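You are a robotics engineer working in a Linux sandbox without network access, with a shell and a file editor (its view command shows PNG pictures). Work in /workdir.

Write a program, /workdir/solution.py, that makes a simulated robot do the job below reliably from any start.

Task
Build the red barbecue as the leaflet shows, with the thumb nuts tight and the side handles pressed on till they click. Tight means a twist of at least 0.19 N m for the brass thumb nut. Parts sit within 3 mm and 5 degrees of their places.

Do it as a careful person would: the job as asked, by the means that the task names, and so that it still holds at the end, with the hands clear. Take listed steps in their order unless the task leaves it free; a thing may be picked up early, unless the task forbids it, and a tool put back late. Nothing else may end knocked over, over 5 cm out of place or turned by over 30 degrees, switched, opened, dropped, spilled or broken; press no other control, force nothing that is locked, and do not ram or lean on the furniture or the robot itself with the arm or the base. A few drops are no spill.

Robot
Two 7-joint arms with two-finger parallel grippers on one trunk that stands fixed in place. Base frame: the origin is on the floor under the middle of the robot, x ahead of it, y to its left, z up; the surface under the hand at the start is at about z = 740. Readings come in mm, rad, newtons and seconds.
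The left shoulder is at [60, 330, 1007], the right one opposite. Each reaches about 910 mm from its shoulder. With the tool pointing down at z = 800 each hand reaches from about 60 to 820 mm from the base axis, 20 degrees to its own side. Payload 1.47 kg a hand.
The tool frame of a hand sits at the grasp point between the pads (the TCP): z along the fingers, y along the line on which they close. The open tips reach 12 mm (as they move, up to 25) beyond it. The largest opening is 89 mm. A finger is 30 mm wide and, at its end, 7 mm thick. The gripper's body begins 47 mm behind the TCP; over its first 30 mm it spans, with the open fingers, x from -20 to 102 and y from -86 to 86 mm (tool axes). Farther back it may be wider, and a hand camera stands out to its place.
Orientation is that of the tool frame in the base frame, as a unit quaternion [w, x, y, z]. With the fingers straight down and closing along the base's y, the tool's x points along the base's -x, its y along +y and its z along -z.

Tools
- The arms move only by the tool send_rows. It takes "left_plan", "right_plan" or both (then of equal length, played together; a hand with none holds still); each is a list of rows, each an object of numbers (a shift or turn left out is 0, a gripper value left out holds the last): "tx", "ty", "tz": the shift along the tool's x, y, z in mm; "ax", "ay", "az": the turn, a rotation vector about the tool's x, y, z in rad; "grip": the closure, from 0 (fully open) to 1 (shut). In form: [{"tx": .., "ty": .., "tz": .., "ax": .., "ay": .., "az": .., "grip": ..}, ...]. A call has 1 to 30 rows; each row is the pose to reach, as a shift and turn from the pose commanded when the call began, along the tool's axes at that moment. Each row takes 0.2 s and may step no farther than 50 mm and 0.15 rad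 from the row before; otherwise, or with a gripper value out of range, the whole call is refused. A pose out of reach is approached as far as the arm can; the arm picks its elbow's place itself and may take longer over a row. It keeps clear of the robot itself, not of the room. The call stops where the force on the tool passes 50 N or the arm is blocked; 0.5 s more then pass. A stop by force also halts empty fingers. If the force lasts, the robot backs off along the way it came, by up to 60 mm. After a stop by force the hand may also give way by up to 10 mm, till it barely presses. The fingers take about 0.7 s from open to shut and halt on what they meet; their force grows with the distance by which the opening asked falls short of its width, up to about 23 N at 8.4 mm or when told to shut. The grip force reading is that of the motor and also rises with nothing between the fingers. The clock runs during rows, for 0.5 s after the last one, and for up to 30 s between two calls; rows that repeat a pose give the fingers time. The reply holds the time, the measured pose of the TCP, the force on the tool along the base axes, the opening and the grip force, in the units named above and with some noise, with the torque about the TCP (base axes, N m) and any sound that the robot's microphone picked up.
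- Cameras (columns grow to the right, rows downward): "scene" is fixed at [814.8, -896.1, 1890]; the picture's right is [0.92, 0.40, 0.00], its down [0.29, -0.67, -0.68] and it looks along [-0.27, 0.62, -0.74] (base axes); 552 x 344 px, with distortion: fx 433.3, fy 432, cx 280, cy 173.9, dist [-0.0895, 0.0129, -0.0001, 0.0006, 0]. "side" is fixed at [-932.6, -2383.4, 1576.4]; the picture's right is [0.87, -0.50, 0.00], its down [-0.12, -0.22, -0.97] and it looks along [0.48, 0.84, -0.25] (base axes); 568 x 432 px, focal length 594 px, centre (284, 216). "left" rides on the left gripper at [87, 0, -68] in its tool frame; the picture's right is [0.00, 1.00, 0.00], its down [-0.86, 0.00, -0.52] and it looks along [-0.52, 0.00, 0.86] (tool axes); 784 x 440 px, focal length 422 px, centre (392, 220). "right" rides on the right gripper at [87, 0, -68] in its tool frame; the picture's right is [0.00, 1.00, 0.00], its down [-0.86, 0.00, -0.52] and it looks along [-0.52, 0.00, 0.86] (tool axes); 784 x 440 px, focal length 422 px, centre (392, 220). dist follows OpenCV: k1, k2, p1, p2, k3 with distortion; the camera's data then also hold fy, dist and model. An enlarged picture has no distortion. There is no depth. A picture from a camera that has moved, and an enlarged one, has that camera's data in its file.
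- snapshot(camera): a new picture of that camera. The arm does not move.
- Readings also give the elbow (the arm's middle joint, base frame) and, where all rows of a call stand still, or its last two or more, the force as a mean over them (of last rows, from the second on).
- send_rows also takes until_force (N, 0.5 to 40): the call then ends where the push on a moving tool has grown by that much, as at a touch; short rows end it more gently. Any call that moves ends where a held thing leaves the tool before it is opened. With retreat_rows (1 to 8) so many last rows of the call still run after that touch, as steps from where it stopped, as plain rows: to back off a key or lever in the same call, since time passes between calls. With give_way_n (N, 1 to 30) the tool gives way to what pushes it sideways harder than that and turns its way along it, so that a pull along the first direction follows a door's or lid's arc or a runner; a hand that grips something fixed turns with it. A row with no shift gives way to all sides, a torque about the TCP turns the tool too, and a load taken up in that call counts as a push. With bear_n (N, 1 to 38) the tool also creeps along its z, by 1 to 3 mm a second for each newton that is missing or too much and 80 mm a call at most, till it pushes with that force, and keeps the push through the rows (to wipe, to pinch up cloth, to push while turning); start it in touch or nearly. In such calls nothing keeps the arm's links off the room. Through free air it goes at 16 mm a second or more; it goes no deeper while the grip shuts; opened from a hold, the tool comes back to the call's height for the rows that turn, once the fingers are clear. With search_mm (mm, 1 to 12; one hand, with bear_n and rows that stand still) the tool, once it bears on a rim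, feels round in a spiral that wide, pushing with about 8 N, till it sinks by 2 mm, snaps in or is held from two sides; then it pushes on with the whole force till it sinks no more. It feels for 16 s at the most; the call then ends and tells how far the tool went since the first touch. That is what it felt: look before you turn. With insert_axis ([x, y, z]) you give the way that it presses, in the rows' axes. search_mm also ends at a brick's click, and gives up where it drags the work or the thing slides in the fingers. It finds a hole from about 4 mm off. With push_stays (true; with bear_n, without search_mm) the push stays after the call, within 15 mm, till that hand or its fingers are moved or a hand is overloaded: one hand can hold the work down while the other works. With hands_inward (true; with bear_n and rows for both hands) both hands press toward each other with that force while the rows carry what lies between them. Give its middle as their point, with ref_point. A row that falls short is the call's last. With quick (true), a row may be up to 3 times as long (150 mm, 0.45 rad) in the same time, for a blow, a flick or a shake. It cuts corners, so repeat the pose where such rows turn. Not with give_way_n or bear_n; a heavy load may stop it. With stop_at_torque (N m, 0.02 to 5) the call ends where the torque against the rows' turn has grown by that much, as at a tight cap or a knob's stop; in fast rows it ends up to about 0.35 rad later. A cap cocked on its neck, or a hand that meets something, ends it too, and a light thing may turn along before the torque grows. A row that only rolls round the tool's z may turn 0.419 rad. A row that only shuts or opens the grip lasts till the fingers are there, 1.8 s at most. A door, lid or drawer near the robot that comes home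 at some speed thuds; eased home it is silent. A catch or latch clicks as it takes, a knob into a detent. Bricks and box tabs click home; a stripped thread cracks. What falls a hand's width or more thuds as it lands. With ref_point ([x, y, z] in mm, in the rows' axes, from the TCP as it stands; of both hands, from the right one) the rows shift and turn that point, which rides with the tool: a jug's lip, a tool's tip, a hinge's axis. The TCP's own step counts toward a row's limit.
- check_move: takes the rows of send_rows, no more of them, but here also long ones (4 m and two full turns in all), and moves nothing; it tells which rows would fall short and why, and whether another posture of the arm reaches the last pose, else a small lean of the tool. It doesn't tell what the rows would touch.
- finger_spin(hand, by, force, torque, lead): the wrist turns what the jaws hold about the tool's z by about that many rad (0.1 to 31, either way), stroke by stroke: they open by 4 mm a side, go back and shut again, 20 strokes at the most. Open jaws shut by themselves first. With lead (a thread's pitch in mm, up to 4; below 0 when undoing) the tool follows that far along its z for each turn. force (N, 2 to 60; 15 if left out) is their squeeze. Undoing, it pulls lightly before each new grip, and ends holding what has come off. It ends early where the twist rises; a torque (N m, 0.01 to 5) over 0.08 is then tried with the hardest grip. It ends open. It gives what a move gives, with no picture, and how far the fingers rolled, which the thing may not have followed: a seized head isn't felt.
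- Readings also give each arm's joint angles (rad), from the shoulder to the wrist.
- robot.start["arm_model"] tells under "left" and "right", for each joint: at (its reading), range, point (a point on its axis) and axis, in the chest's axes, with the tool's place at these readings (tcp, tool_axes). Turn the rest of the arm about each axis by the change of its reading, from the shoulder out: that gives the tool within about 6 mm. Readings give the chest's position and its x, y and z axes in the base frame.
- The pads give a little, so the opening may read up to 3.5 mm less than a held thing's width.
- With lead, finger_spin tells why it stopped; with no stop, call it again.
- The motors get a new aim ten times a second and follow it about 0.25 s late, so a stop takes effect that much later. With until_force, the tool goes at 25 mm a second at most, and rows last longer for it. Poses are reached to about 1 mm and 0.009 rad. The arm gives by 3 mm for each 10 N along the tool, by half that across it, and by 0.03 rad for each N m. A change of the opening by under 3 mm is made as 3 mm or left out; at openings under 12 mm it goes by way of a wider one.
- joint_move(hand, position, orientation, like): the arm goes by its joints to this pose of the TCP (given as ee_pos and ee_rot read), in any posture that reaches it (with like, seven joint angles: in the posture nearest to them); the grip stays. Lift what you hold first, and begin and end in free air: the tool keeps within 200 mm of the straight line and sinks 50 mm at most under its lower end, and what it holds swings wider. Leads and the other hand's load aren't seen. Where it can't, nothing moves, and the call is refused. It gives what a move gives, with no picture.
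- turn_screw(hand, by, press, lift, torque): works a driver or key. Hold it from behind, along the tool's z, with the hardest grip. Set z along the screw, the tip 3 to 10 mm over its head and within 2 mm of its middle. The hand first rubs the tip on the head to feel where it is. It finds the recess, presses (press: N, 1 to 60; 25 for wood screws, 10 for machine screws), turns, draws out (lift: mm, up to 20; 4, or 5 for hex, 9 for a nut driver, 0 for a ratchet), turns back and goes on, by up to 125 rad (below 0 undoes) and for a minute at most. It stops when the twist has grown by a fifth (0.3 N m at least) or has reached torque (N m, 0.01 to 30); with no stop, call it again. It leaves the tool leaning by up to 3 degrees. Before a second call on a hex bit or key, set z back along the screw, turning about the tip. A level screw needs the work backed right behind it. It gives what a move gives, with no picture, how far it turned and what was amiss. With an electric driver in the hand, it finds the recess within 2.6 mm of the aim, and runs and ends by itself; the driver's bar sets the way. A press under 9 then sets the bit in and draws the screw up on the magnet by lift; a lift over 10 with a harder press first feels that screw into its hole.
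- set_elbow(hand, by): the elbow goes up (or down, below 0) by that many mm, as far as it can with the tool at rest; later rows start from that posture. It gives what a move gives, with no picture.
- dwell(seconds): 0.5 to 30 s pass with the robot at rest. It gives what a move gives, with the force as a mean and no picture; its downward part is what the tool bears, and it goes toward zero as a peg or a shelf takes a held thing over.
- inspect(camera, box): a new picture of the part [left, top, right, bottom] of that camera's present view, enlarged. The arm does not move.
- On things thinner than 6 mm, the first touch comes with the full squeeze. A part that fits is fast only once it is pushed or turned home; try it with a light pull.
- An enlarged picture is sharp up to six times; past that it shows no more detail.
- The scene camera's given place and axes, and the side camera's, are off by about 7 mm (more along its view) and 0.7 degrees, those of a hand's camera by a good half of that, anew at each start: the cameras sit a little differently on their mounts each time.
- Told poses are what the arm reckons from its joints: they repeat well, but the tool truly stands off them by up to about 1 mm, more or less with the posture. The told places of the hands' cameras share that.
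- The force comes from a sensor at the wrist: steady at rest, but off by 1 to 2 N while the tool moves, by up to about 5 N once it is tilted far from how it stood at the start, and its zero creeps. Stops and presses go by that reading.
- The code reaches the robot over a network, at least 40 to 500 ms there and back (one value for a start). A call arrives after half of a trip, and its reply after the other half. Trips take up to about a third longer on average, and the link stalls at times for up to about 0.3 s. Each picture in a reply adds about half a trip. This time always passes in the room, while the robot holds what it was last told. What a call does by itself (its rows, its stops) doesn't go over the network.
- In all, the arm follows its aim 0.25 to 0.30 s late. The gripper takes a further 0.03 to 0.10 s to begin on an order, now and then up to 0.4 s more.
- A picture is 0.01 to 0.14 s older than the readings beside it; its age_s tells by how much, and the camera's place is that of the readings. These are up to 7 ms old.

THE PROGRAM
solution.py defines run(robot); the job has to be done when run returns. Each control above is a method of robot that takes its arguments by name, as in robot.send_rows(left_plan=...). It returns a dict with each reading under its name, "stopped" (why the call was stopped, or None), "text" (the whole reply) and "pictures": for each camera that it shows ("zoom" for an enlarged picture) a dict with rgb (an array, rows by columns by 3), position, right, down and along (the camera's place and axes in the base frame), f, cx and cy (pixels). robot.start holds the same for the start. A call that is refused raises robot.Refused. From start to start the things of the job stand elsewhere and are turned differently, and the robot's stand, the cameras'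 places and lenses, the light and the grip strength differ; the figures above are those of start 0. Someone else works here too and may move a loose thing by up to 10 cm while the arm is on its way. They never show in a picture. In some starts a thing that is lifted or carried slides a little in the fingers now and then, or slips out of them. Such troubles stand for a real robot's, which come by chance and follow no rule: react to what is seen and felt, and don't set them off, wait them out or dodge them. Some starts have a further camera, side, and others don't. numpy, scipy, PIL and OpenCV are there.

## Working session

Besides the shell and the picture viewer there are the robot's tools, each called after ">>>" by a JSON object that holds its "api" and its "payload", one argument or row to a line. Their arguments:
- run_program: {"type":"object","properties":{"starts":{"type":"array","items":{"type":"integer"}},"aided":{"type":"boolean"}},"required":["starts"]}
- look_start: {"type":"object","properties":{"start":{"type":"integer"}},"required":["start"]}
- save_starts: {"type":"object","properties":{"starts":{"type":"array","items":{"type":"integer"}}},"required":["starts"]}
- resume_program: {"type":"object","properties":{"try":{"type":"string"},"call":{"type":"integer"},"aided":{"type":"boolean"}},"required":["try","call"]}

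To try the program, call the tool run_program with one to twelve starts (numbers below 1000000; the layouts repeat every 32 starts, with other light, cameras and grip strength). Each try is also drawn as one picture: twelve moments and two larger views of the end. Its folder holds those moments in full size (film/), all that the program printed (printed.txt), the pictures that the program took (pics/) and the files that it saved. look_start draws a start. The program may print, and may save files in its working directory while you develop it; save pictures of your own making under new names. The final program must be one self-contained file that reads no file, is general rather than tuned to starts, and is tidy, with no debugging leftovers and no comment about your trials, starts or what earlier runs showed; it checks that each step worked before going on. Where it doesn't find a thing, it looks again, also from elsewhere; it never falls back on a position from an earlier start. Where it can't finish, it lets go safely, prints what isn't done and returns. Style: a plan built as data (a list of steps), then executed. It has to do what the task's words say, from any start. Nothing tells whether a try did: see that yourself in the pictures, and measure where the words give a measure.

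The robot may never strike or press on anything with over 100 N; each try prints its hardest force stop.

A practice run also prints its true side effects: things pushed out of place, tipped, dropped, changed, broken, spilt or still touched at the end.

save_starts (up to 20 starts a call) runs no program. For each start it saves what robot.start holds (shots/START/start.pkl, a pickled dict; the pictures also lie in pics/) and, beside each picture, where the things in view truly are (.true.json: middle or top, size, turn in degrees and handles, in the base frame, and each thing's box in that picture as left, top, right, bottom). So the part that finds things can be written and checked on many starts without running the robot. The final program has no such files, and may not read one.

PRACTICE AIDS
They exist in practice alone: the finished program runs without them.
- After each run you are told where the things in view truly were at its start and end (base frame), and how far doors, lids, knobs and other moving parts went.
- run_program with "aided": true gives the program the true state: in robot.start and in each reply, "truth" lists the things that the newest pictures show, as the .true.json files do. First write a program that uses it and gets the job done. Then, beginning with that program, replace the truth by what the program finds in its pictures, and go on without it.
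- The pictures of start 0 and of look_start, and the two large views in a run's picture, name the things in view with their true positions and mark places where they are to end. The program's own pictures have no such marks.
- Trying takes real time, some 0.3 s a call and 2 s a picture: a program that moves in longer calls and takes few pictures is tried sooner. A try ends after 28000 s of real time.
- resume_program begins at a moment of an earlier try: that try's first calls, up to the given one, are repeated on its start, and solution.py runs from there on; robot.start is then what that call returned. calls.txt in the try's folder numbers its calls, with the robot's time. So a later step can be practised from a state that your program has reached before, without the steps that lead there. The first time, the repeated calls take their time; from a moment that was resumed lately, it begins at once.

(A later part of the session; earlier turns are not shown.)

```bash
cd /workdir && cat src/25_finding.py src/27_search.py
```

```text
# ---------------------------------------------------------------------------------------------
# Finding things by their colours
# ---------------------------------------------------------------------------------------------

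def silhouette(view, things, grow=0):
    """The pixels that these things cover."""
    mask = np.zeros(view.size[::-1], np.uint8)
    for thing in things:
        key = (id(thing.model), (inverse(view.camera) @ thing.pose).round(3).tobytes())
        if key not in view.images:
            solids = [carry(thing.pose, solid.reshape(-1, 3)) for solid in thing.model.solids]
            view.images[key] = [cv2.convexHull(view.pixels(corners).clip(-3e4, 3e4).round().astype(np.int32))
                                for corners in solids if carry(inverse(view.camera), corners)[:, 2].max() > 5]
        for outline in view.images[key]:
            cv2.fillConvexPoly(mask, outline, 1)
    return cv2.dilate(mask, np.ones((2 * grow + 1,) * 2, np.uint8)) > 0


def tones(view, table, covers):
    """How far each pixel is grey, dark and brass, compared with the wood of the table."""
    if "tones" not in view.images:
        red, green, blue = np.log(cv2.GaussianBlur(view.rgb.astype(np.float32), (0, 0), 1.0) + 6).transpose(2, 0, 1)
        cool, yellow, light = blue - red, green - (red + blue) / 2, (red + green + blue) / 3
        bare = silhouette(view, [table]) & ~silhouette(view, [*view.grippers, *covers], 4)
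        if bare.sum() < 2000:
            bare[:] = True
        counts, steps = np.histogram(cool[bare], np.arange(-1.2, 0.5, 0.02))
        counts = ndimage.gaussian_filter1d(counts.astype(float), 1.5)
        warmest = np.flatnonzero((counts == ndimage.maximum_filter1d(counts, 7)) & (counts > 0.4 * counts.max()))[0]
        wood = np.float32(bare & (np.abs(cool - steps[warmest] - 0.04) < 0.1))

        def above_wood(channel):
            usual = np.median(channel[wood > 0])
            return channel - usual - cv2.blur((channel - usual) * wood, (90, 90)) / (cv2.blur(wood, (90, 90)) + 0.05)

        cool, yellow, light = above_wood(cool), above_wood(yellow), light - np.median(light[wood > 0])
        shares = np.dstack([(cool - 0.06) / 0.09, (-light - 0.45) / 0.3, (yellow - 0.07) / 0.06])
        view.images["tones"] = np.uint8(255 * shares.clip(0, 1))
    return view.images["tones"] / np.float32(255)


class Chart:
    """A map of one level, into which the views are merged."""

    def __init__(self, height, centre, half, cell=2.0):
        self.cell, self.corner = cell, np.asarray(centre[:2]) - half
        xs, ys = (self.corner[axis] + np.arange(0, 2 * half[axis], cell) for axis in (0, 1))
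        self.points = np.dstack(np.broadcast_arrays(xs[:, None], ys, height))

    def flattened(self, view, image):
        return sample(image.astype(np.float32), view.pixels(self.points), cv2.BORDER_CONSTANT)

    def merged(self, views, covers, layer):
        """The mean of each view's layer where nothing covers it, steep views counting most; else 0."""
        total, seen = 0.0, 0.01
        for view in views:
            rays = view.camera[:3, 3] - self.points
            free = cv2.erode(self.flattened(view, ~silhouette(view, [*view.grippers, *covers], 2)), None)
            weight = free * (rays[..., 2] ** 2 / (rays * rays).sum(2)) ** 3
            total, seen = total + layer(view) * weight, seen + weight
        return np.float32(total / seen)

    def tone(self, views, table, covers, tone):
        """1 where the level has the tone, -1 where it is bare."""
        def layer(view):
            grey, dark, brass = self.flattened(view, tones(view, table, covers)).transpose(2, 0, 1)
            wood = (1 - grey) * (1 - brass)
            return {"steel": grey * (1 - 0.7 * dark) - wood, "black": grey * dark - wood, "brass": 2 * brass}[tone]
        return self.merged(views, covers, layer)

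    def edges(self, views, covers):
        """The direction of the level's edges, as two maps of a vector of twice their angle."""
        return self.merged(views, covers, lambda view: edge_directions(
            self.flattened(view, view.colours(0.6)), 1.5, view.grain).transpose(2, 0, 1))

    def stencil(self, model, yaw, band):
        """How far each cell round the model's middle is from the model, seen from above."""
        radius = int((np.linalg.norm((model.high - model.middle)[:2]) + band + 4) / self.cell) + 1
        outside = np.ones((2 * radius + 1,) * 2, np.uint8)
        for solid in model.solids:
            corners = carry(flat(0, 0, 0, yaw), solid.reshape(-1, 3) - model.middle)[:, 1::-1] / self.cell + radius
            cv2.fillConvexPoly(outside, cv2.convexHull((corners * 16).astype(np.int32)), 0, shift=4)
        return cv2.distanceTransform(outside, cv2.DIST_L2, 3) * self.cell

    def best_places(self, model, yaws, score, least, count):
        """The best scores, and the poses on the table that have them; score gives a map for each yaw."""
        peaks = [np.zeros((0, 4))]
        for turn, yaw in enumerate(yaws):
            scores = score(yaw)
            cells = np.argwhere((scores == cv2.dilate(scores, np.ones((7, 7)))) & (scores > least))
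            peaks.append(np.c_[scores[tuple(cells.T)], np.full(len(cells), turn), cells])
        peaks, places = np.vstack(peaks), []
        peaks = peaks[np.argsort(-peaks[:, 0])]
        for rank, (value, turn, *cell) in enumerate(peaks):
            beaten = (np.abs(wrap(peaks[:rank, 1] - turn, len(yaws))) < 3) & (np.abs(peaks[:rank, 2:] - cell) < 4).all(1)
            if not beaten.any():
                middle = flat(*(self.corner + np.array(cell) * self.cell), TABLE_Z, yaws[int(turn)])
                places.append((value, middle @ flat(*-model.middle[:2])))
            if len(places) == count:
                break
        return places

    def places_by_tone(self, model, yaws, tone, band, count):
        """Where the model has the tone and the band round it doesn't."""
        def score(yaw):
            gap = self.stencil(model, yaw, band)
            within, around = (correlate(tone, zone / zone.sum()) for zone in (gap == 0, (gap > 3) & (gap <= 3 + band)))
            return np.minimum(within - around, 4 * within + 0.5) / 2
        return self.best_places(model, yaws, score, 0.25, count)

    def places_by_outline(self, model, yaws, edges, count):
        """Where the model's outline runs along edges."""
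        def score(yaw):
            outline = edge_directions(np.float32(self.stencil(model, yaw, 6) == 0)[..., None], 1.5, 0.1)
            return sum(correlate(edges[axis], outline[..., axis]) for axis in (0, 1)) / np.hypot(*outline.T).sum()
        return self.best_places(model, yaws, score, 0.1, count)


def correlate(chart, stencil):
    return cv2.filter2D(chart, -1, np.float32(stencil), borderType=cv2.BORDER_CONSTANT)


def brass_spots(views, table, covers, known, centre, half, cell):
    """The middles of the spaces in this box that are brass in the most views, the surest first; known nuts apart."""
    points = centre + grid(*((size, cell) for size in half))
    points = points.reshape(len(points), -1, 3)
    score = 0.0
    for view in views:
        brass = tones(view, table, covers)[..., 2] * ~silhouette(view, [part for part in known if part.kind is NUT], 3)
        score += sample(cv2.GaussianBlur(brass, (0, 0), 4 * view.scale_at(centre[2])), view.pixels(points), cv2.BORDER_CONSTANT)
    score *= points[..., 2] > TABLE_Z
    while score.max() > 0:
        near = np.linalg.norm(points - points.reshape(-1, 3)[score.argmax()], axis=2) < 35
        yield points[near & (score >= 0.9 * score.max())].mean(0)
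        score[near] = 0


def nut_at(head):
    return flat(*head) @ flat(0, 0, -NUT_HEAD)


def on_table(thing, place):
    """The place, raised or lowered until the thing touches the table."""
    return raised(place, TABLE_Z - carry(place, thing.model.corners)[:, 2].min())


def settled(thing):
    """The thing's pose; if that nearly stands on the table, the one that does."""
    standing = flat(*thing.pose[:2, 3], TABLE_Z, yaw_of(thing.pose))
    return standing if tilt_of(thing.pose) < 0.04 and abs(thing.pose[2, 3] - TABLE_Z) < 4 else thing.pose


ON_TABLE = np.array([5.0, 5.0, 0.5, 0.004, 0.004, 0.08])


def find_lying(kind, count, views, table, covers, centre, half):
    """The poses of up to so many parts of this kind that rest on the table, the surest first."""
    model = kind.model
    chart = Chart(TABLE_Z + (kind.seen_at or 0.6 * model.high[2]), centre, half)
    length = model.high[0] - model.low[0]
    yaws = np.arange(0, 2 * np.pi / kind.turns, np.pi / max(24, length // 6)) if kind.turns else [0.0]
    places = chart.places_by_tone(model, yaws, chart.tone(views, table, covers, kind.tone), 6, 3 * count + 3)
    places = [(score, place) for score, place in places
              if (np.abs(carry(inverse(table.pose), Thing(model, place).middle())[:2]) < TABLE.high[:2]).all()]
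    if kind is NUT:
        heads = [carry(place, (0, 0, kind.seen_at)) for _, place in places[:count]]
        return [nut_at(next(brass_spots([view for view in views if view.shows(head[None], covers)[0]] or views,
                                        table, covers, [], head, (20, 20, 20), 2), head)) for head in heads]
    spread = ON_TABLE * (1, 1, 1, 1, 1, kind.turns > 0)
    fits = [(score, fit(Thing(model, place), views, covers, spread, (4, 2, 1))) for score, place in places]
    found = []
    for score, result in sorted(fits, key=lambda pair: -pair[0] * pair[1].match ** 2):
        thing = Thing(model, result.pose)
        if result.match > 0.35 and score * result.match > 0.2 and clearance(thing, found, 1.0) >= 1.0:
            found.append(thing)
    return [settled(thing) for thing in found[:count]]


def find_board(views, covers, centre, half):
    """The fit of the board that the posts stand in."""
    chart = Chart(TABLE_Z + 14, centre, half)
    places = chart.places_by_outline(BOARD, np.arange(60) * np.pi / 60, chart.edges(views, covers), 6)
    stand = joined(Thing(BOARD, np.eye(4)), *(Thing(POST.model, hole) for hole in BOARD_HOLES))
    poses = [place @ turn for _, place in places for turn in (np.eye(4), HALF_TURN)]
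    return best_fit(stand, poses, views, covers, ON_TABLE, (3, 1.5))


def fit_nut(centre, views, blockers):
    """The fit of a nut that rests in any attitude with its head at about this point."""
    def tried(head, sway=0.25):
        nut = Thing(NUT.model, head @ flat(0, 0, -NUT_HEAD))
        starts = [nut.pose] + scan(nut, views, [], grid((8, 2), (8, 2), (12, 2), 0, 0, 0), 2.0, pose(centre), 1)
        return best_fit(nut, starts, views, blockers, (3, 3, 3, sway, sway, sway), (2.5, 1.5, 0.8, 0.4), head)

    level = tried(pose(centre), 0.002)
    best = max((tried(flat(*centre, heading) @ pose(turn=(0, tilt, 0))) for tilt in (0.6, 1.57)
                for heading in np.arange(8) * np.pi / 4), key=Fit.merit)
    best = best if abs(np.sin(tilt_of(best.pose))) > 0.2 and best.match > level.match + 0.02 else level
    overturned = tried(best.pose @ pose((0, 0, NUT_HEAD), (np.pi, 0, 0)), 0.002 if best is level else 0.25)
    collar_shows = tilt_of(overturned.pose) > 2 and overturned.match > 0.87 * best.match
    return overturned if collar_shows or overturned.match > best.match else best


# ---------------------------------------------------------------------------------------------
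# Finding parts that have fallen
# ---------------------------------------------------------------------------------------------

def unexplained_edges(view, things, scale):
    """The directions of the picture's edges that none of these things accounts for."""
    blur = max(0.5 * scale, 1.2)
    directions = edge_directions(view.colours(blur / 2), blur, view.grain)
    known = np.zeros((*directions.shape[:2], 12), bool)
    for thing in things:
        points, tangents = visible_edges(thing, view, [], 5000)
        pixels = view.pixels(points)
        right, down = (view.pixels(points + tangents) - pixels).T
        known[(*pixels.round().astype(int).T[::-1], np.round(np.arctan2(down, right) * 12 / np.pi).astype(int) % 12)] = True
    width = 2 * round(1.5 * scale + 1.5) + 1
    known = ndimage.maximum_filter(known, (width, width, 3), mode="wrap")
    own = np.round(np.arctan2(directions[..., 1:], directions[..., :1]) * 6 / np.pi).astype(int) % 12
    hidden = silhouette(view, [*view.grippers, *(thing for thing in things if thing.model is LEAFLET)], 4)
    return directions * ~(np.take_along_axis(known, own, 2) | hidden[..., None])


class Search:
    """Finds a part that rests in any attitude.

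    Many poses of its middle are tried, and the best of them climb to where they agree better with the pictures.
    """

    def __init__(self, kind, views, things, level):
        model = Model(kind.model.solids)
        self.middle, self.random = pose(model.middle), np.random.default_rng(0)
        self.edges = [(view, view.scale_at(level), unexplained_edges(view, things, view.scale_at(level))) for view in views]
        cells = np.c_[model.points / 5, np.abs(model.tangents) * 1.5, model.normals.sum(1) * 0.7].round()
        chosen = self.random.permutation(np.unique(cells, axis=0, return_index=True)[1])
        self.points, self.tangents = model.points[chosen] - self.middle[:3, 3], model.tangents[chosen]
        self.normals, self.sharp = model.normals[chosen], model.sharp[chosen]

    def scores(self, turns, places, blur, most):
        """How well each pose agrees with the pictures, judged by so many edge points."""
        turns, points = turns.as_matrix(), self.points[:most]
        total = -0.01 * (TABLE_Z - 3 - places[:, 2] - (turns[:, 2] @ points.T).min(1)).clip(0)
        for view, scale, directions in self.edges:
            rays = np.einsum("nij,ni->nj", turns, unit(view.camera[:3, 3] - places))
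            first, second = np.float32(rays @ self.normals[:most].transpose(1, 2, 0))
            length = np.sqrt(1.001 - np.float32(rays @ self.tangents[:most].T) ** 2)
            shown = np.where(self.sharp[:most], length * (np.maximum(first, second) > 0), (length - np.abs(first + second)).clip(0))
            blurred = cv2.GaussianBlur(directions, (0, 0), blur * scale)
            total += (agreement(view, blurred, points, self.tangents[:most], turns, places) * shown).mean(1)
        return total

    def best(self, turns, places, blur, most, count, crowd, gap):
        """Which poses are the best; no more than a crowd of them lie within the gap of each other."""
        order = np.argsort(-self.scores(turns, places, blur, most))
        near, chosen = cdist(places[order], places[order]) < gap, np.zeros(len(order), bool)
        for rank in range(len(order)):
            chosen[rank] = (near[rank] & chosen).sum() < crowd
        return order[chosen][:count]

    def climb(self, turns, places, blur, most, brood=20):
        """For each pose, the best of some poses near it."""
        steps = self.random.normal(size=(len(places), brood, 6)) * self.random.uniform(size=(len(places), brood, 1)) * blur
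        steps[:, 0] = 0
        steps, parents, extent = steps.reshape(-1, 6), np.arange(len(places)).repeat(brood), self.points.std(0)
        turns = turns[parents] * Rotation.from_rotvec(steps[:, 3:] / np.sqrt((extent ** 2).sum() - extent ** 2))
        places = places[parents] + turns.apply(steps[:, :3] * (1 + extent / 8))
        best = self.scores(turns, places, blur, most).reshape(-1, brood).argmax(1) + np.arange(0, len(places), brood)
        return turns[best], places[best]

    def sown(self, centre, half, count):
        """The best of many random poses that have the middle in this box, and rather lie on a side than lean."""
        angles = self.random.normal(size=(count, 3)) * (9, 0.3, 0.3) * self.random.uniform(size=(count, 1)) ** 0.7
        turns = Rotation.from_euler("ZYX", angles + self.random.integers(4, size=(count, 3)) * (np.pi / 2, 0, np.pi / 2))
        places = centre + self.random.uniform(-1, 1, (count, 3)) * half
        best = np.argsort(-self.scores(turns, places, 7, 40))[:int(300 / np.sqrt(np.prod(half) / 1e6 + 1))]
        return turns[best], places[best]

    def places(self, centre, half, count):
        """The likeliest poses that have the middle in this box."""
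        turns, places = zip(*(self.sown(centre, half, 30000) for _ in range(int(np.prod(half) / 1e6) + 1)))
        turns, places = Rotation.concatenate(turns), np.vstack(places)
        for blur, climbers, most in ((7, 300, 40), (5, 300, 60), (4, 200, 80), (3, 150, 100), (2, 100, 150), (1.5, 60, 250)):
            best = self.best(turns, places, blur, most, climbers, climbers // 4, min(half))
            turns, places = self.climb(*self.climb(turns[best], places[best], blur, most), blur, most)
        return [pose(places[index], turns[index].as_rotvec()) @ inverse(self.middle)
                for index in self.best(turns, places, 1.5, 400, count, 1, min(half) / 2)]


def rests(thing, things):
    """Whether the thing touches the table or one of the things, without sinking into any."""
    return -4 < min(clearance(thing, things, 8), thing.probes()[:, 2].min() - TABLE_Z) < 5


def fit_any_way_up(kind, places, views, things):
    """The best fit of a part that has about one of these poses, but may be rolled over or turned end for end."""
    middle, long = pose(kind.model.middle), np.eye(3)[0 if kind.turns else 2]
    spread = np.r_[2, 2, 2, np.where(long, 0.2 * (kind.turns > 0), 0.06)]
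    rolls = {BURNER: 8, POST: 2}.get(kind, 4)

    def tried(place):
        thing = Thing(kind.model, place)
        thing.pose = fit(thing, views, things, spread, (3, 1.5), place @ middle).pose
        shifts = grid(*((size, 1.5) for size in 1.5 + long * thing.radius() / 2), 0, 0, 0)
        thing.pose = scan(thing, views, things, shifts, 1.5, thing.pose @ middle, 1)[0]
        return fit(thing, views, things, spread, (1.5, 0.8, 0.4), thing.pose @ middle)

    def support(seen):
        upright = 1.05 if tilt_of(seen.pose) < 0.8 else 1.0
        return seen.count * (seen.match - 0.25) * upright * (1.0 if rests(Thing(kind.model, seen.pose), things) else 0.6)

    def turned(place):
        return [tried(place @ middle @ flat(0, 0, 0, end) @ pose(turn=(roll, 0, 0)) @ inverse(middle))
                for roll in np.arange(rolls) * 2 * np.pi / rolls for end in (0, np.pi)[:1 + (kind.turns == 1)]]

    best = max(turned(places[0]) + [tried(place) for place in places[1:]], key=support)
    fits = [best] + turned(best.pose)
    DEBUG[:] = [(support(f), f) for f in sorted(fits, key=support)[::-1]]
    return max(fits, key=support)
DEBUG = []
```

```bash
cd /workdir && cat src/30_kinematics.py src/40_arms.py src/50_bench.py
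```

```text
# ---------------------------------------------------------------------------------------------
# Arm kinematics
# ---------------------------------------------------------------------------------------------

SHOULDER = {hand: np.array([60.0, 330.0 * SIDE[hand], 1007.0]) for hand in HANDS}
UPPER_ARM = np.array([52.5, 0.0, 293.0])
FOREARM = np.array([-77.5, 0.0, 342.5])
WRIST_TO_TCP = np.array([-76.0, 0.0, 246.8])
JOINT_LOW = np.array([-3.054, -2.024, -3.054, -0.052, -3.054, -1.658, -3.054])
JOINT_HIGH = np.array([3.054, 2.059, 3.054, 3.159, 3.054, 3.106, 3.054])
HALF_TURN = pose(turn=(0, 0, np.pi))
CAMERA_TILT = 0.5441
CAMERA_IN_TOOL = pose((86.8, 0, -68.4), (0, -CAMERA_TILT, 0)) @ pose(turn=(0, 0, np.pi / 2))


def pointing_down(position, heading, lean=0.0, roll=0.0):
    """A tool pose with the camera towards the heading; leaning lifts the camera."""
    return flat(*position, heading) @ pose(turn=(np.pi + roll, 0, 0)) @ pose(turn=(0, lean, 0))


def looking_at(target, distance, heading, slant=0.0):
    """A tool pose whose camera sees the target clear of the fingers, from the side of the heading."""
    tool = pointing_down((0, 0, 0), heading, CAMERA_TILT - 0.16 - slant)
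    eye = np.array([np.sin(slant) * np.cos(heading), np.sin(slant) * np.sin(heading), np.cos(slant)]) * distance
    return pose(target + eye - (tool @ CAMERA_IN_TOOL)[:3, 3]) @ tool


def joint_frames(hand, joints):
    """The frames behind the seven joints; the last one is the tool's."""
    frames, frame = [], pose(SHOULDER[hand])
    links = ((0, 0, 0), (0, 0, 0), UPPER_ARM, FOREARM, (0, 0, 0), WRIST_TO_TCP * (1, 0, 0), WRIST_TO_TCP * (0, 0, 1))
    for index, (angle, link) in enumerate(zip(joints, links)):
        frame = frame @ pose(turn=(0, angle, 0) if index % 2 else (0, 0, -SIDE[hand] * angle)) @ pose(link)
        frames.append(frame)
    return frames[:-1] + [frame @ HALF_TURN]


def limb_points(hand, joints):
    """Points along the middle of the arm, from the elbow to the flange."""
    frames = joint_frames(hand, joints)
    return np.vstack([np.linspace(frames[2][:3, 3], frames[3][:3, 3], 7), frames[5][:3, 3],
                      carry(frames[6], (0, 0, -160))])


def best_posture(hand, tool, near=None, loyalty=0.01):
    """The most comfortable joint angles for a tool pose and their strain, or (None, inf).

    The wrist roll is swept over its range; the other joints follow from it in closed form.
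    """
    roll = np.tile(np.linspace(-2.85, 2.85, 96), 2)
    branch = np.repeat([1.0, -1.0], 96)
    flange = (tool @ HALF_TURN)[:3, :3] @ Rotation.from_euler("z", -roll).as_matrix()
    wrist = tool[:3, 3] - flange @ WRIST_TO_TCP - SHOULDER[hand]
    upper, fore, span = np.linalg.norm(UPPER_ARM), np.linalg.norm(FOREARM), np.linalg.norm(wrist, axis=1)
    bend = np.arccos(np.clip((span ** 2 - upper ** 2 - fore ** 2) / (2 * upper * fore), -1, 1))
    elbow = bend + np.arctan2(UPPER_ARM[0], UPPER_ARM[2]) - np.arctan2(FOREARM[0], FOREARM[2])
    unbend = Rotation.from_euler("y", -elbow).as_matrix()
    local = unbend @ UPPER_ARM + FOREARM
    hinge = flange[:, :, 1]
    towards = wrist - hinge * (wrist * hinge).sum(1, keepdims=True)
    share = local[:, 2] / np.maximum(np.linalg.norm(towards, axis=1), 1e-6)
    z = unit(towards) * share[:, None]
    z += np.cross(hinge, unit(towards)) * (branch * np.sqrt(np.clip(1 - share ** 2, 0, 1)))[:, None]
    x = unit((wrist - local[:, 2:] * z) / local[:, :1])
    forearm = np.stack([x, np.cross(z, x), z], axis=2)
    arm = forearm @ unbend
    hand_turn = forearm.transpose(0, 2, 1) @ flange
    first = np.arctan2(arm[:, 1, 2], arm[:, 0, 2])
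    second = np.arccos(np.clip(arm[:, 2, 2], -1, 1))
    third = np.arctan2(arm[:, 2, 1], -arm[:, 2, 0])
    flip = np.abs(third) > np.pi / 2
    joints = np.c_[wrap(first + np.pi * flip), np.where(flip, -second, second), wrap(third + np.pi * flip), elbow,
                   np.arctan2(-hand_turn[:, 0, 1], hand_turn[:, 1, 1]),
                   np.arctan2(-hand_turn[:, 2, 0], hand_turn[:, 2, 2]), roll]
    joints[:, ::2] *= -SIDE[hand]
    slack = np.minimum(joints - JOINT_LOW, JOINT_HIGH - joints).min(1)
    elbow_height = (arm @ UPPER_ARM)[:, 2]
    strain = (0.15 * joints[:, 4] ** 2 + 0.03 * joints[:, 2] ** 2 + 0.01 * roll ** 2
              + 2 * np.clip(0.6 - slack, 0, None) ** 2 + 3 * np.clip(0.6 - bend, 0, None) ** 2
              + np.clip(60 - elbow_height, 0, None) / 300 + np.clip(200 - span, 0, None) / 200)
    if near is not None:
        strain += loyalty * ((joints - near) ** 2).sum(1)
    strain[(np.abs(share) > 1) | (bend < 0.2) | (slack < 0.12) | (elbow_height < -90)
           | (np.abs(joints[:, 4]) > 2.0)] = np.inf
    best = np.argmin(strain)
    return (joints[best], strain[best]) if np.isfinite(strain[best]) else (None, np.inf)


# ---------------------------------------------------------------------------------------------
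# Moving the arms
# ---------------------------------------------------------------------------------------------

ROW_KEYS = ("tx", "ty", "tz", "ax", "ay", "az")
MOST_ROWS = 30
GIVE = 0.35         # how far the arm gives for each newton along the tool


class Trouble(Exception):
    """Something did not go as planned."""


def between(a, b, share):
    """The pose part of the way along the straight line and the shortest turn from a to b."""
    result = a @ pose(turn=turn_of(inverse(a) @ b) * share)
    result[:3, 3] = a[:3, 3] + (b[:3, 3] - a[:3, 3]) * share
    return result


def subdivided(start, waypoints, step, turn):
    poses = []
    for end in waypoints:
        distance, angle = apart(start, end)
        count = int(max(distance / step, angle / turn)) + 1
        poses += [between(start, end, (index + 1) / count) for index in range(count)]
        start = end
    return poses


def closure(opening):
    return float(np.clip(1 - opening / 88.7, 0, 1))


def rows_for(start, poses, openings=()):
    rows = [dict(zip(ROW_KEYS, map(float, twist_of(inverse(start) @ goal)))) for goal in poses]
    for row, opening in zip(rows, openings):
        row["grip"] = closure(opening)
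    return rows


class Arms:
    """The robot's controls, in terms of poses in the base frame."""

    def __init__(self, robot):
        self.robot = robot
        self.state = dict(robot.start)
        self.aim = {hand: self.tool(hand) for hand in HANDS}
        self.heard = ""

    def call(self, control, **arguments):
        try:
            reply = getattr(self.robot, control)(**arguments)
        except self.robot.Refused as refusal:
            raise Trouble(f"{control} was refused: {refusal}") from refusal
        self.state.update(reply)
        self.heard += f"{reply.get('heard', '')} "
        return reply

    def tool(self, hand):
        w, x, y, z = self.state[f"{hand}_ee_rot"]
        return pose(self.state[f"{hand}_ee_pos"], Rotation.from_quat([x, y, z, w]).as_rotvec())

    def joints(self, hand):
        return np.array(self.state[f"{hand}_joint angles"])

    def force(self, hand):
        return np.array(self.state[f"{hand}_contact_force"])

    def opening(self, hand):
        return self.state[f"{hand}_gripper_width"]

    def send(self, hand, poses, openings=(), **options):
        """Sends one call's rows; tells why the hand stopped short, if it did."""
        start = self.aim[hand]
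        reply = self.call("send_rows", **{f"{hand}_plan": rows_for(start, poses, openings)}, **options)
        stop = reply["stopped"] or ("out of reach" if "out of reach" in reply["text"] else None)
        tool, self.aim[hand] = self.tool(hand), poses[-1]
        if stop:
            self.aim[hand] = min(subdivided(start, poses, 0.3, 0.004), key=lambda passed: np.dot(apart(passed, tool), (1, 80)))
        elif "bear_n" in options:
            sunk = (inverse(poses[-1]) @ tool)[2, 3] + GIVE * options["bear_n"]
            self.aim[hand] = poses[-1] @ flat(0, 0, sunk)
        if "search_mm" in options or (stop and apart(self.aim[hand], tool)[0] > 3):
            self.aim[hand] = tool
        return stop

    def move(self, hand, *waypoints, step=35.0, turn=0.14, **options):
        """Goes through the waypoints on straight lines; tells why it stopped short, if it did."""
        poses = subdivided(self.aim[hand], waypoints, step, turn) + [waypoints[-1]]
        while poses:
            count = next((index for index, goal in enumerate(poses[:MOST_ROWS])
                          if apart(self.aim[hand], goal)[1] > 2.8), MOST_ROWS)
            stop = self.send(hand, poses[:count], **options)
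            if stop:
                return stop
            poses = poses[count:]
        return None

    def swing(self, hand, tool, joints):
        """Goes by the joints to a pose in free air, in the posture nearest to these angles."""
        x, y, z, w = map(float, Rotation.from_matrix(tool[:3, :3]).as_quat())
        stop = self.call("joint_move", hand=hand, position=tool[:3, 3].tolist(), orientation=[w, x, y, z],
                         like=joints.tolist())["stopped"]
        self.aim[hand] = self.tool(hand) if stop else tool
        return stop

    def grip(self, hand, opening):
        self.call("send_rows", **{f"{hand}_plan": [{"grip": closure(opening)}]})


# ---------------------------------------------------------------------------------------------
# Getting about and looking
# ---------------------------------------------------------------------------------------------

HOME = {hand: pointing_down((330, 380 * SIDE[hand], 1080), 0) for hand in HANDS}
ASIDE = {hand: pointing_down((200, 440 * SIDE[hand], 1260), 0) for hand in HANDS}
HEADINGS = np.arange(12) * np.pi / 6
LIMB_RADIUS = 62.0
ROOM, ELBOW_ROOM = 20.0, 45.0      # the gaps that a travelling arm keeps from things and from the other arm


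@dataclass(eq=False)
class Part(Thing):
    kind: Kind = None
    step: object = None     # the step that is done with it
    fastened: bool = False


class Bench(Arms):
    """The arms, and what is known of the things around them."""

    def __init__(self, robot):
        super().__init__(robot)
        self.mounts = {hand: np.eye(4) for hand in HANDS}
        self.held = {}
        self.firebox = Thing(FIREBOX, flat(560, 90, TABLE_Z))
        self.table = self.leaflet = self.board = None
        self.parts = []
        self.pedestals = [Thing(PEDESTAL, flat(*SHOULDER[hand][:2], TABLE_Z)) for hand in HANDS]

    def things(self, *without):
        """All that stands on the table, as far as it is known."""
        known = [self.firebox, Thing(KNOBS, self.firebox.pose), self.leaflet, self.board, *self.parts]
        return [thing for thing in known if thing and thing not in without]

    def obstacles(self, *without):
        room = [Thing(WALL_AND_SHELF, self.table.pose)] if self.table else []
        return self.things(*without) + room + self.pedestals

    def gripper(self, hand, tool=None):
        return Thing(gripper_model(round(self.opening(hand)), True), self.tool(hand) if tool is None else tool)

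    def grippers_in_sight(self, hand, tool):
        """What the hand's camera has before it of both grippers, with the hand at this pose."""
        return [Thing(gripper_model(round(self.opening(hand)), False), tool), self.gripper(OTHER[hand])]

    def sight(self, hand, tool):
        return Sight(tool @ CAMERA_IN_TOOL @ self.mounts[hand], self.grippers_in_sight(hand, tool))

    def room(self, hand, tool, joints, enough):
        """The gap that the arm and its load would keep from the room, if smaller than enough."""
        load, obstacles = [self.gripper(hand, tool)], self.obstacles()
        if hand in self.held:
            part, in_hand = self.held[hand]
            load.append(part.at(tool @ in_hand))
            obstacles.remove(part)
        for thing in load:
            enough = min(clearance(thing, obstacles, enough), thing.probes()[:, 2].min() - TABLE_Z)
        return self.limb_room(hand, joints, enough)

    def limb_room(self, hand, joints, enough):
        limb, loads = limb_points(hand, joints), [part for part, _ in self.held.values()]
        return min(thing.distance(limb, enough + LIMB_RADIUS)
                   for thing in self.obstacles(*loads) if thing not in self.pedestals) - LIMB_RADIUS if self.table else enough

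    def arm_points(self, hand, tool, joints):
        points = [limb_points(hand, joints), carry(tool, [(0, 0, -90), (70, 0, -80), (0, 0, -25)])]
        if hand in self.held:
            part, in_hand = self.held[hand]
            ends = np.linspace(part.model.low, part.model.high, 5) * (1, 0, 1)
            points.append(carry(tool @ in_hand, ends))
        return np.vstack(points)

    def elbow_room(self, hand, tool, joints, other_poses=()):
        """The gap that the arm would keep from the other one, at these poses or else where that is."""
        other = OTHER[hand]
        stances = [(at, best_posture(other, at)[0]) for at in other_poses] or [(self.tool(other), self.joints(other))]
        theirs = np.vstack([self.arm_points(other, *stance) for stance in stances if stance[1] is not None])
        return cdist(self.arm_points(hand, tool, joints), theirs).min() - 2 * LIMB_RADIUS

    def way_out(self, hand, tool, level, loyalty):
        """The tool poses and postures from this pose into the open at the level: up, then towards the robot if need be."""
        def stance(at):
            return at, best_posture(hand, at, self.joints(hand), loyalty)[0]

        rise = max(level - tool[2, 3], 0)
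        ups = (stance(raised(tool, min(rise, height))) for height in (rise, 90, 60, 30, 0))
        knee = next((up for up in ups if up[1] is not None), (tool, self.joints(hand)))
        inward = unit((SHOULDER[hand] * (5, 0.5, 0) - tool[:3, 3]) * (1, 1, 0))
        for back in (0, 30, 60, 120):
            end = stance(pose(back * inward + rise * UP) @ tool)
            if end[1] is not None and self.room(hand, *end, ROOM) >= ROOM:
                least = self.room(hand, *knee, ROOM) - 1
                line = [stance(at) for at in subdivided(knee[0], [end[0]], 20, 1)[:-1]]
                if all(self.room(hand, at, knee[1] if joints is None else joints, ROOM) >= least for at, joints in line):
                    return [knee, end]
        return None

    def route(self, hand, goal):
        """The lowest clear way to the goal: its straight beginning, the swing of the joints, and its straight end."""
        start = self.aim[hand]
        least = min(ELBOW_ROOM, self.elbow_room(hand, start, self.joints(hand))) - 5
        joints = best_posture(hand, goal, self.joints(hand))[0]
        if joints is None or self.elbow_room(hand, goal, joints) < ELBOW_ROOM - 5:
            return None
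        for level in sorted({start[2, 3], goal[2, 3], *np.arange(min(start[2, 3], goal[2, 3]) + 30, 1210, 30)}):
            out = self.way_out(hand, start, level, 1.0)
            into = out and self.way_out(hand, goal, level, 0.01)
            if into:
                (first, leaving), (last, arriving) = out[-1], into[-1]
                count = int(max(apart(first, last)[0] / 30, np.abs(arriving - leaving).max() / 0.12)) + 2
                swing = [(joint_frames(hand, joints)[-1], joints) for joints in np.linspace(leaving, arriving, count)[1:-1]]
                if (all(self.elbow_room(hand, *stance) >= least for stance in out + swing + into)
                        and all(self.room(hand, *stance, ROOM) >= ROOM for stance in swing[::-1])):
                    return [out[0][0], first], swing + into[-1:], [into[0][0], goal]
        return None

    def follow(self, hand, goal):
        """Goes to the goal if there is a clear way; tells whether there was."""
        def straight(waypoints):
            waypoints = [end for start, end in zip([self.aim[hand]] + waypoints, waypoints) if apart(start, end)[0] > 0.01]
            return self.move(hand, *waypoints) if waypoints else None

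        if np.allclose(self.aim[hand], goal):
            return True
        route = self.route(hand, goal)
        if route is None:
            return False
        beginning, stances, end = route
        stop = straight(beginning)
        try:
            stop = stop or self.swing(hand, *stances[-1])
        except Trouble:
            stop = self.move(hand, *(tool for tool, _ in stances))
        stop = stop or straight(end)
        if stop and stop != "out of reach":
            raise Trouble(f"the {hand} arm was stopped on its way: {stop}")
        return not stop

    def travel(self, hand, goal):
        """Takes the hand through free air to the goal, with the other hand out of the way if need be."""
        if self.follow(hand, goal):
            return
        for mover, rest in ((OTHER[hand], HOME), (OTHER[hand], ASIDE), (hand, HOME), (OTHER[hand], ASIDE)):
            if self.follow(mover, rest[mover]) and self.follow(hand, goal):
                return
        raise Trouble(f"the {hand} arm has no clear way to {goal[:3, 3].round()}")

    def go_home(self):
        for hand in sorted(HANDS, key=lambda hand: -SIDE[hand] * self.aim[hand][1, 3]):
            self.travel(hand, HOME[hand])

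    def viewpoint(self, hand, target, distances, fault, headings=HEADINGS, other_poses=()):
        """The tool pose for looking at the target whose strain and fault are least, or None."""
        options = []
        for distance, heading, slant in itertools.product(distances, headings, (-0.6, -0.3, 0.0, 0.3, 0.6, 0.9)):
            tool = looking_at(target, distance, heading, slant)
            joints, strain = best_posture(hand, tool, self.joints(hand))
            if joints is not None:
                options.append((strain, tool, joints))
        best, least = None, np.inf
        for strain, tool, joints in sorted(options, key=lambda option: option[0]):
            if (strain < least and self.room(hand, tool, joints, 45) >= 45
                    and self.elbow_room(hand, tool, joints, other_poses or [HOME[OTHER[hand]]]) > ELBOW_ROOM):
                cost = strain + fault(self.sight(hand, tool))
                if cost < least:
                    best, least = tool, cost
        return best, least

    def snap(self, hand, zoom_on=None):
        """A picture of the hand's camera; enlarged, if points are given that it has to show."""
        if zoom_on is None:
            picture = self.call("snapshot", camera=hand)["pictures"][hand]
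        else:
            sight = self.sight(hand, self.tool(hand))
            pixels = sight.pixels(zoom_on).clip(0, sight.size)
            half = sight.size / 2 * np.clip((np.ptp(pixels, axis=0) / sight.size).max(), 1 / 4, 1)
            middle = ((pixels.min(0) + pixels.max(0)) / 2).clip(half, sight.size - half)
            box = np.r_[middle - half, middle + half].round().astype(int).tolist()
            picture = self.call("inspect", camera=hand, box=box)["pictures"]["zoom"]
        return View(picture, hand, self.mounts[hand], self.grippers_in_sight(hand, self.tool(hand)))
```

```bash
cd /workdir && cat src/60_survey.py
```

```text
# ---------------------------------------------------------------------------------------------
# Knowing where everything is
# ---------------------------------------------------------------------------------------------

def area(centre, half, z, step=30.0):
    """Points on a level rectangle."""
    xs, ys = (np.linspace(middle - size, middle + size, int(2 * size / step) + 2) for middle, size in zip(centre, half))
    return np.array([(x, y, z) for x in xs for y in ys])


class Surveyor(Bench):
    """Finds the things on the table, and finds them again when they have moved."""

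    def look(self, target, distances, fault, hands=HANDS, headings=HEADINGS, zoom_on=None):
        """A picture of the target from where the fault is least."""
        choices = [(hand, *self.viewpoint(hand, target, distances, fault, headings))
                   for hand in hands if hand not in self.held]
        hand, tool, _ = min(choices, key=lambda choice: choice[2])
        if tool is None:
            raise Trouble(f"no hand can look at {target.round()}")
        self.travel(hand, tool)
        return self.snap(hand, zoom_on)

    def look_round(self, part, count):
        """Enlarged pictures of a part from different sides."""
        target, blockers, views = part.middle(), self.things(part), []
        points = part.probes()[::len(part.model.probes) // 60 + 1]
        length = part.pose[:3, :3] @ (part.model.high - part.model.low > 80) * (part.kind is not GRATE)

        def fault(sight):
            ray = unit(sight.camera[:3, 3] - target)
            return (5 * (1 - sight.shows(points, blockers).mean()) + (1 - ray[2]) + 2 * abs(ray @ length)
                    + 2.5 * repeats(sight, views, target, 0.8))

        for _ in range(count):
            views.append(self.look(target, (270 + part.radius() * 2 / 3,), fault,
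                                   zoom_on=surroundings(points, 35 + part.radius() / 4)))
        return views

    def cover(self, views, points, enough):
        """Adds pictures to the views until all these points have been seen well enough from above."""
        blockers = [thing for thing in self.things() if thing not in self.parts]

        def worth(sight):
            return sight.shows(points, blockers) * unit(sight.camera[:3, 3] - points)[:, 2] ** 2

        def fault(sight):
            return 6 * (1 - worth(sight) @ focus / focus.sum()) + 3 * repeats(sight, views, target, 0.4)

        hidden = np.any([thing.model.hides(carry(inverse(thing.pose), points), 1e5 * UP, 12) for thing in blockers], 0)
        lack = np.where(hidden, 0, enough - sum(map(worth, views))).clip(0)
        near = np.exp(-(cdist(points, points) / 120) ** 2)
        while (near @ lack ** 2).max() > 0.8:
            worst = np.argmax(near @ lack ** 2)
            target, total = points[worst], lack.sum()
            focus = lack * (0.3 + near[worst])
            views.append(self.look(target, (400,), fault, ["left" if target[1] > 0 else "right"]))
            lack = (lack - worth(views[-1])).clip(0)
            if lack.sum() > total - 3:
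                lack[near[worst] > 0.4] = 0

    def assembly(self):
        """The firebox with the parts that have been fitted, as one thing; and all other things."""
        fitted = [part for part in self.parts if part.step]
        return joined(self.firebox, *fitted), self.things(self.firebox, *fitted)

    def find_firebox(self, spots):
        """Looks for the firebox from above these spots in turn; gives the picture that showed it."""
        for hand, spot in itertools.product(HANDS, spots):
            self.travel(hand, looking_at((*spot, TABLE_Z), 470, 0, -0.1))
            view, guess = self.snap(hand), self.assembly()[0].at(flat(*spot, TABLE_Z))
            poses = scan(guess, [view], [], grid((150, 10), (200, 10), 0, 0, 0, (0.4, 0.05)), 10, count=4)
            found = best_fit(guess, poses, [view], [], (10, 10, 8, 0.01, 0.01, 0.05), (8, 4, 2, 1))
            if found.match > 0.45:
                self.shift_firebox(flat(*found.pose[:2, 3], TABLE_Z, yaw_of(found.pose)))
                return view
        raise Trouble("the firebox isn't to be seen")

    def register(self, views, anew):
        """Corrects each view's camera by the firebox, which may first be found anew; tells whether any view shows it."""
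        (whole, blockers), shown = self.assembly(), False
        for view in views:
            standing = locate(whole, [view], blockers, *STANDING, whole.pose)
            seen = fit(whole.at(standing.pose), [view], blockers, (1, 1, 1, 0.003, 0.003, 0.003), (1.5, 0.8, 0.4), view.camera)
            if seen.match > 0.38 and seen.count > 120:
                if anew and not shown:
                    self.shift_firebox(standing.pose)
                view.camera, shown = self.firebox.pose @ inverse(seen.pose) @ view.camera, True
        return shown

    def look_into_firebox(self, hand, heading):
        points = carry(self.firebox.pose, area((0, 40 * SIDE[hand]), (120, 140), 90))
        target = points.mean(0)

        def fault(sight):
            return 4 * (1 - sight.shows(points, []).mean()) + 3 * (1 - unit(sight.camera[:3, 3] - target)[2])

        return self.look(target, (300, 380), fault, [hand], heading + np.array([-0.4, 0, 0.4]))

    def calibrate_cameras(self, views):
        """Calibrates the cameras on the firebox; tells whether several views of each agree."""
        calibrate(self.firebox, views, self.mounts, True)
        return min(calibrate(self.firebox, views, self.mounts, False).values()) >= 2

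    def find_table_and_leaflet(self, views):
        covers = self.things(self.leaflet)
        poses = scan(self.table, views, covers, grid((120, 4), (120, 4), 0, 0, 0, (0.06, 0.01)), 4, count=4)
        found = best_fit(self.table, poses, views, covers, (5, 5, 0, 0, 0, 0.01), (6, 3, 1.5))
        if not found.convinces():
            raise Trouble("the edges of the table aren't to be seen")
        self.table.pose, self.leaflet.pose = found.pose, found.pose @ flat(160, 0)
        poses = scan(self.leaflet, views, covers, grid((80, 4), (80, 4), 0, 0, 0, (0.12, 0.02)), 4)
        self.leaflet.pose = best_fit(self.leaflet, poses, views, covers, (10, 10, 0, 0, 0, 0.02), (6, 3, 1.5)).pose

    def over_table(self, points, margin):
        return (np.abs(carry(inverse(self.table.pose), points)[..., :2]) < TABLE.high[:2] - margin).all(-1)

    def missing(self, kind):
        return kind.count - sum(part.kind is kind for part in self.parts)

    def places_on_table(self, kind, views):
        """The poses at which the views seem to show missing parts of this kind, as they were laid out."""
        centre, half = self.table.pose[:3, 3], TABLE.high[:2] + (15, 100)
        if kind is not POST:
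            beds = [part for part in self.parts if kind is NUT and part.kind is not NUT and not part.step]
            return find_lying(kind, self.missing(kind), views, self.table, self.things(self.board, *beds), centre, half)
        found = find_board(views, self.things(self.board), centre, half)
        if found.match > 0.42:
            self.board = Thing(BOARD, settled(Thing(BOARD, found.pose)))
        posts = [Thing(POST.model, self.board.pose @ hole) for hole in BOARD_HOLES if self.board]
        return [post.pose for post in posts if clearance(post, self.parts, 1.0) > 0][:self.missing(POST)]

    def find_parts(self, views, kinds=KINDS):
        """Adds the parts that are still missing and that the views show on the table."""
        for kind in filter(self.missing, kinds):
            self.parts += [Part(kind.model, place, kind) for place in self.places_on_table(kind, views)]

    def over_firebox(self, points):
        return (np.abs(carry(inverse(self.firebox.pose), points)[..., :2]) < (160, 240)).all(-1)

    def shift_firebox(self, new_pose):
        """Sets the firebox's pose; the parts that rest on it go along."""
        loads = [part for part, _ in self.held.values()]
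        for part in self.parts:
            if part not in loads and part.middle()[2] > TABLE_Z + 40 and self.over_firebox(part.middle()):
                part.pose = new_pose @ inverse(self.firebox.pose) @ part.pose
        self.firebox.pose = new_pose

    def confirm(self, part):
        """Looks closely at a part that may rest in any attitude; it stays known only if it is there."""
        self.parts = [other for other in self.parts if other is not part]
        views, things, centre = self.look_round(part, 2 if part.kind is NUT else 3), self.things(), part.middle()
        self.register(views, False)
        if part.kind is NUT:
            spots = brass_spots(views, self.table, self.things(self.board, *self.parts), self.parts, centre, (16, 16, 16), 2)
            seen = fit_nut(next(spots, centre), views, things)
        else:
            search = Search(part.kind, views, [self.table, *things], centre[2])
            places = search.places(centre, np.full(3, 25 + part.radius() / 3), 3)
            seen = fit_any_way_up(part.kind, places + [part.pose], views, things)
        if seen.convinces() and seen.match > 0.45:
            part.pose = settled(part.at(seen.pose))
            self.parts.append(part)
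        return part in self.parts

    def review(self, views):
        """Corrects the poses of the loose parts that the views show, and forgets those that have gone."""
        for part in [part for part in self.parts if not part.step]:
            blockers = self.things(part)
            showing = [view for view in views if view.shows(part.probes(), blockers).mean() > 0.6]
            if showing:
                seen = fit(part, showing, blockers, LYING[0], (3, 1.5, 1), pose(part.middle()))
                if seen.convinces():
                    part.pose = settled(part.at(seen.pose))
                else:
                    self.parts.remove(part)

    def guesses(self, part, views, reach):
        """Poses that a missing part may have: on the table, where it was, or in any attitude within reach of that."""
        yield from self.places_on_table(part.kind, views)
        if rests(part, self.things()):
            yield part.pose
        room = surroundings(carry(self.table.pose, TABLE.corners), 60)
        low, high = np.maximum(part.middle() - reach, room.min(0)), np.minimum(part.middle() + reach, room.max(0))
        centre, half = np.r_[(low + high)[:2] / 2, TABLE_Z + 75], np.r_[(high - low)[:2] / 2, 75]
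        if part.kind is NUT:
            spots = brass_spots(views, self.table, self.things(), self.parts, centre, half, 5)
            yield from map(nut_at, itertools.islice(spots, 4))
        else:
            yield from Search(part.kind, views, [self.table, *self.things()], centre[2]).places(centre, half, 3)

    def look_again(self, part):
        """Looks for a part that isn't for sure where it was, ever farther round it, and for other things that have moved."""
        self.parts = [other for other in self.parts if other is not part]
        self.call("send_rows", left_plan=[{"grip": 1.0}], right_plan=[{"grip": 1.0}])
        views, tried = [self.look_into_firebox("left", np.pi / 2)], []
        if not self.register(views, True):
            views = [self.find_firebox([self.firebox.pose[:2, 3]])]
        points = carry(self.table.pose, area((0, 0), TABLE.high[:2] - 10, 10, 40))
        points[self.over_firebox(points), 2] = TABLE_Z + FIREBOX.high[2] + 15
        for reach, enough in ((220, 2.2), (1500, 1.4), (1500, 2.8)):
            self.cover(views, points[np.linalg.norm((points - part.middle())[:, :2], axis=1) < reach], enough)
            self.review(views)
            for guess in (Part(part.model, place, part.kind) for place in self.guesses(part, views, reach)):
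                if all(np.linalg.norm(guess.middle() - spot) > 15 for spot in tried):
                    tried.append(guess.middle())
                    with contextlib.suppress(Trouble):
                        self.confirm(guess)
                if not self.missing(part.kind):
                    break
            self.find_parts(views, [kind for kind in KINDS if kind is not part.kind])
            if not self.missing(part.kind):
                return

    def survey(self):
        """Finds the firebox, calibrates both cameras on it, and finds all the other things."""
        self.call("send_rows", left_plan=[{"grip": 1.0}], right_plan=[{"grip": 1.0}])
        self.go_home()
        views = [self.find_firebox([(560, 90), (520, 230), (560, -60)])]
        self.leaflet = Thing(LEAFLET, self.firebox.pose @ flat(150, 0))
        self.table = Thing(TABLE, flat(*self.firebox.pose[:2, 3], TABLE_Z))
        self.cover(views, carry(self.table.pose, area((20, 0), TABLE.high[:2] - 20, 10, 40)), 1.0)
        for headings in ((np.pi / 2, -np.pi / 2), (0.0, np.pi), (0.8, -0.8)):
            views += [self.look_into_firebox(hand, heading) for hand in HANDS for heading in headings]
            if self.calibrate_cameras(views):
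                break
        else:
            raise Trouble("the cameras could not be calibrated on the firebox")
        self.find_table_and_leaflet(views)
        for enough in (1.4, 2.8, 4.2):
            self.cover(views, carry(self.table.pose, area((0, 0), TABLE.high[:2] - 10, 10, 40)), enough)
            self.find_parts(views)
            if not any(map(self.missing, KINDS)):
                break


def repeats(sight, views, target, angle):
    """By how much the views see the target from less than this angle off the sight."""
    ray = unit(sight.camera[:3, 3] - target)
    return sum(max(0.0, angle - np.linalg.norm(ray - unit(view.camera[:3, 3] - target))) for view in views)


def surroundings(points, margin):
    """The corners of a box round the points."""
    return np.array(list(itertools.product(*zip(points.min(0) - margin, points.max(0) + margin))))
```

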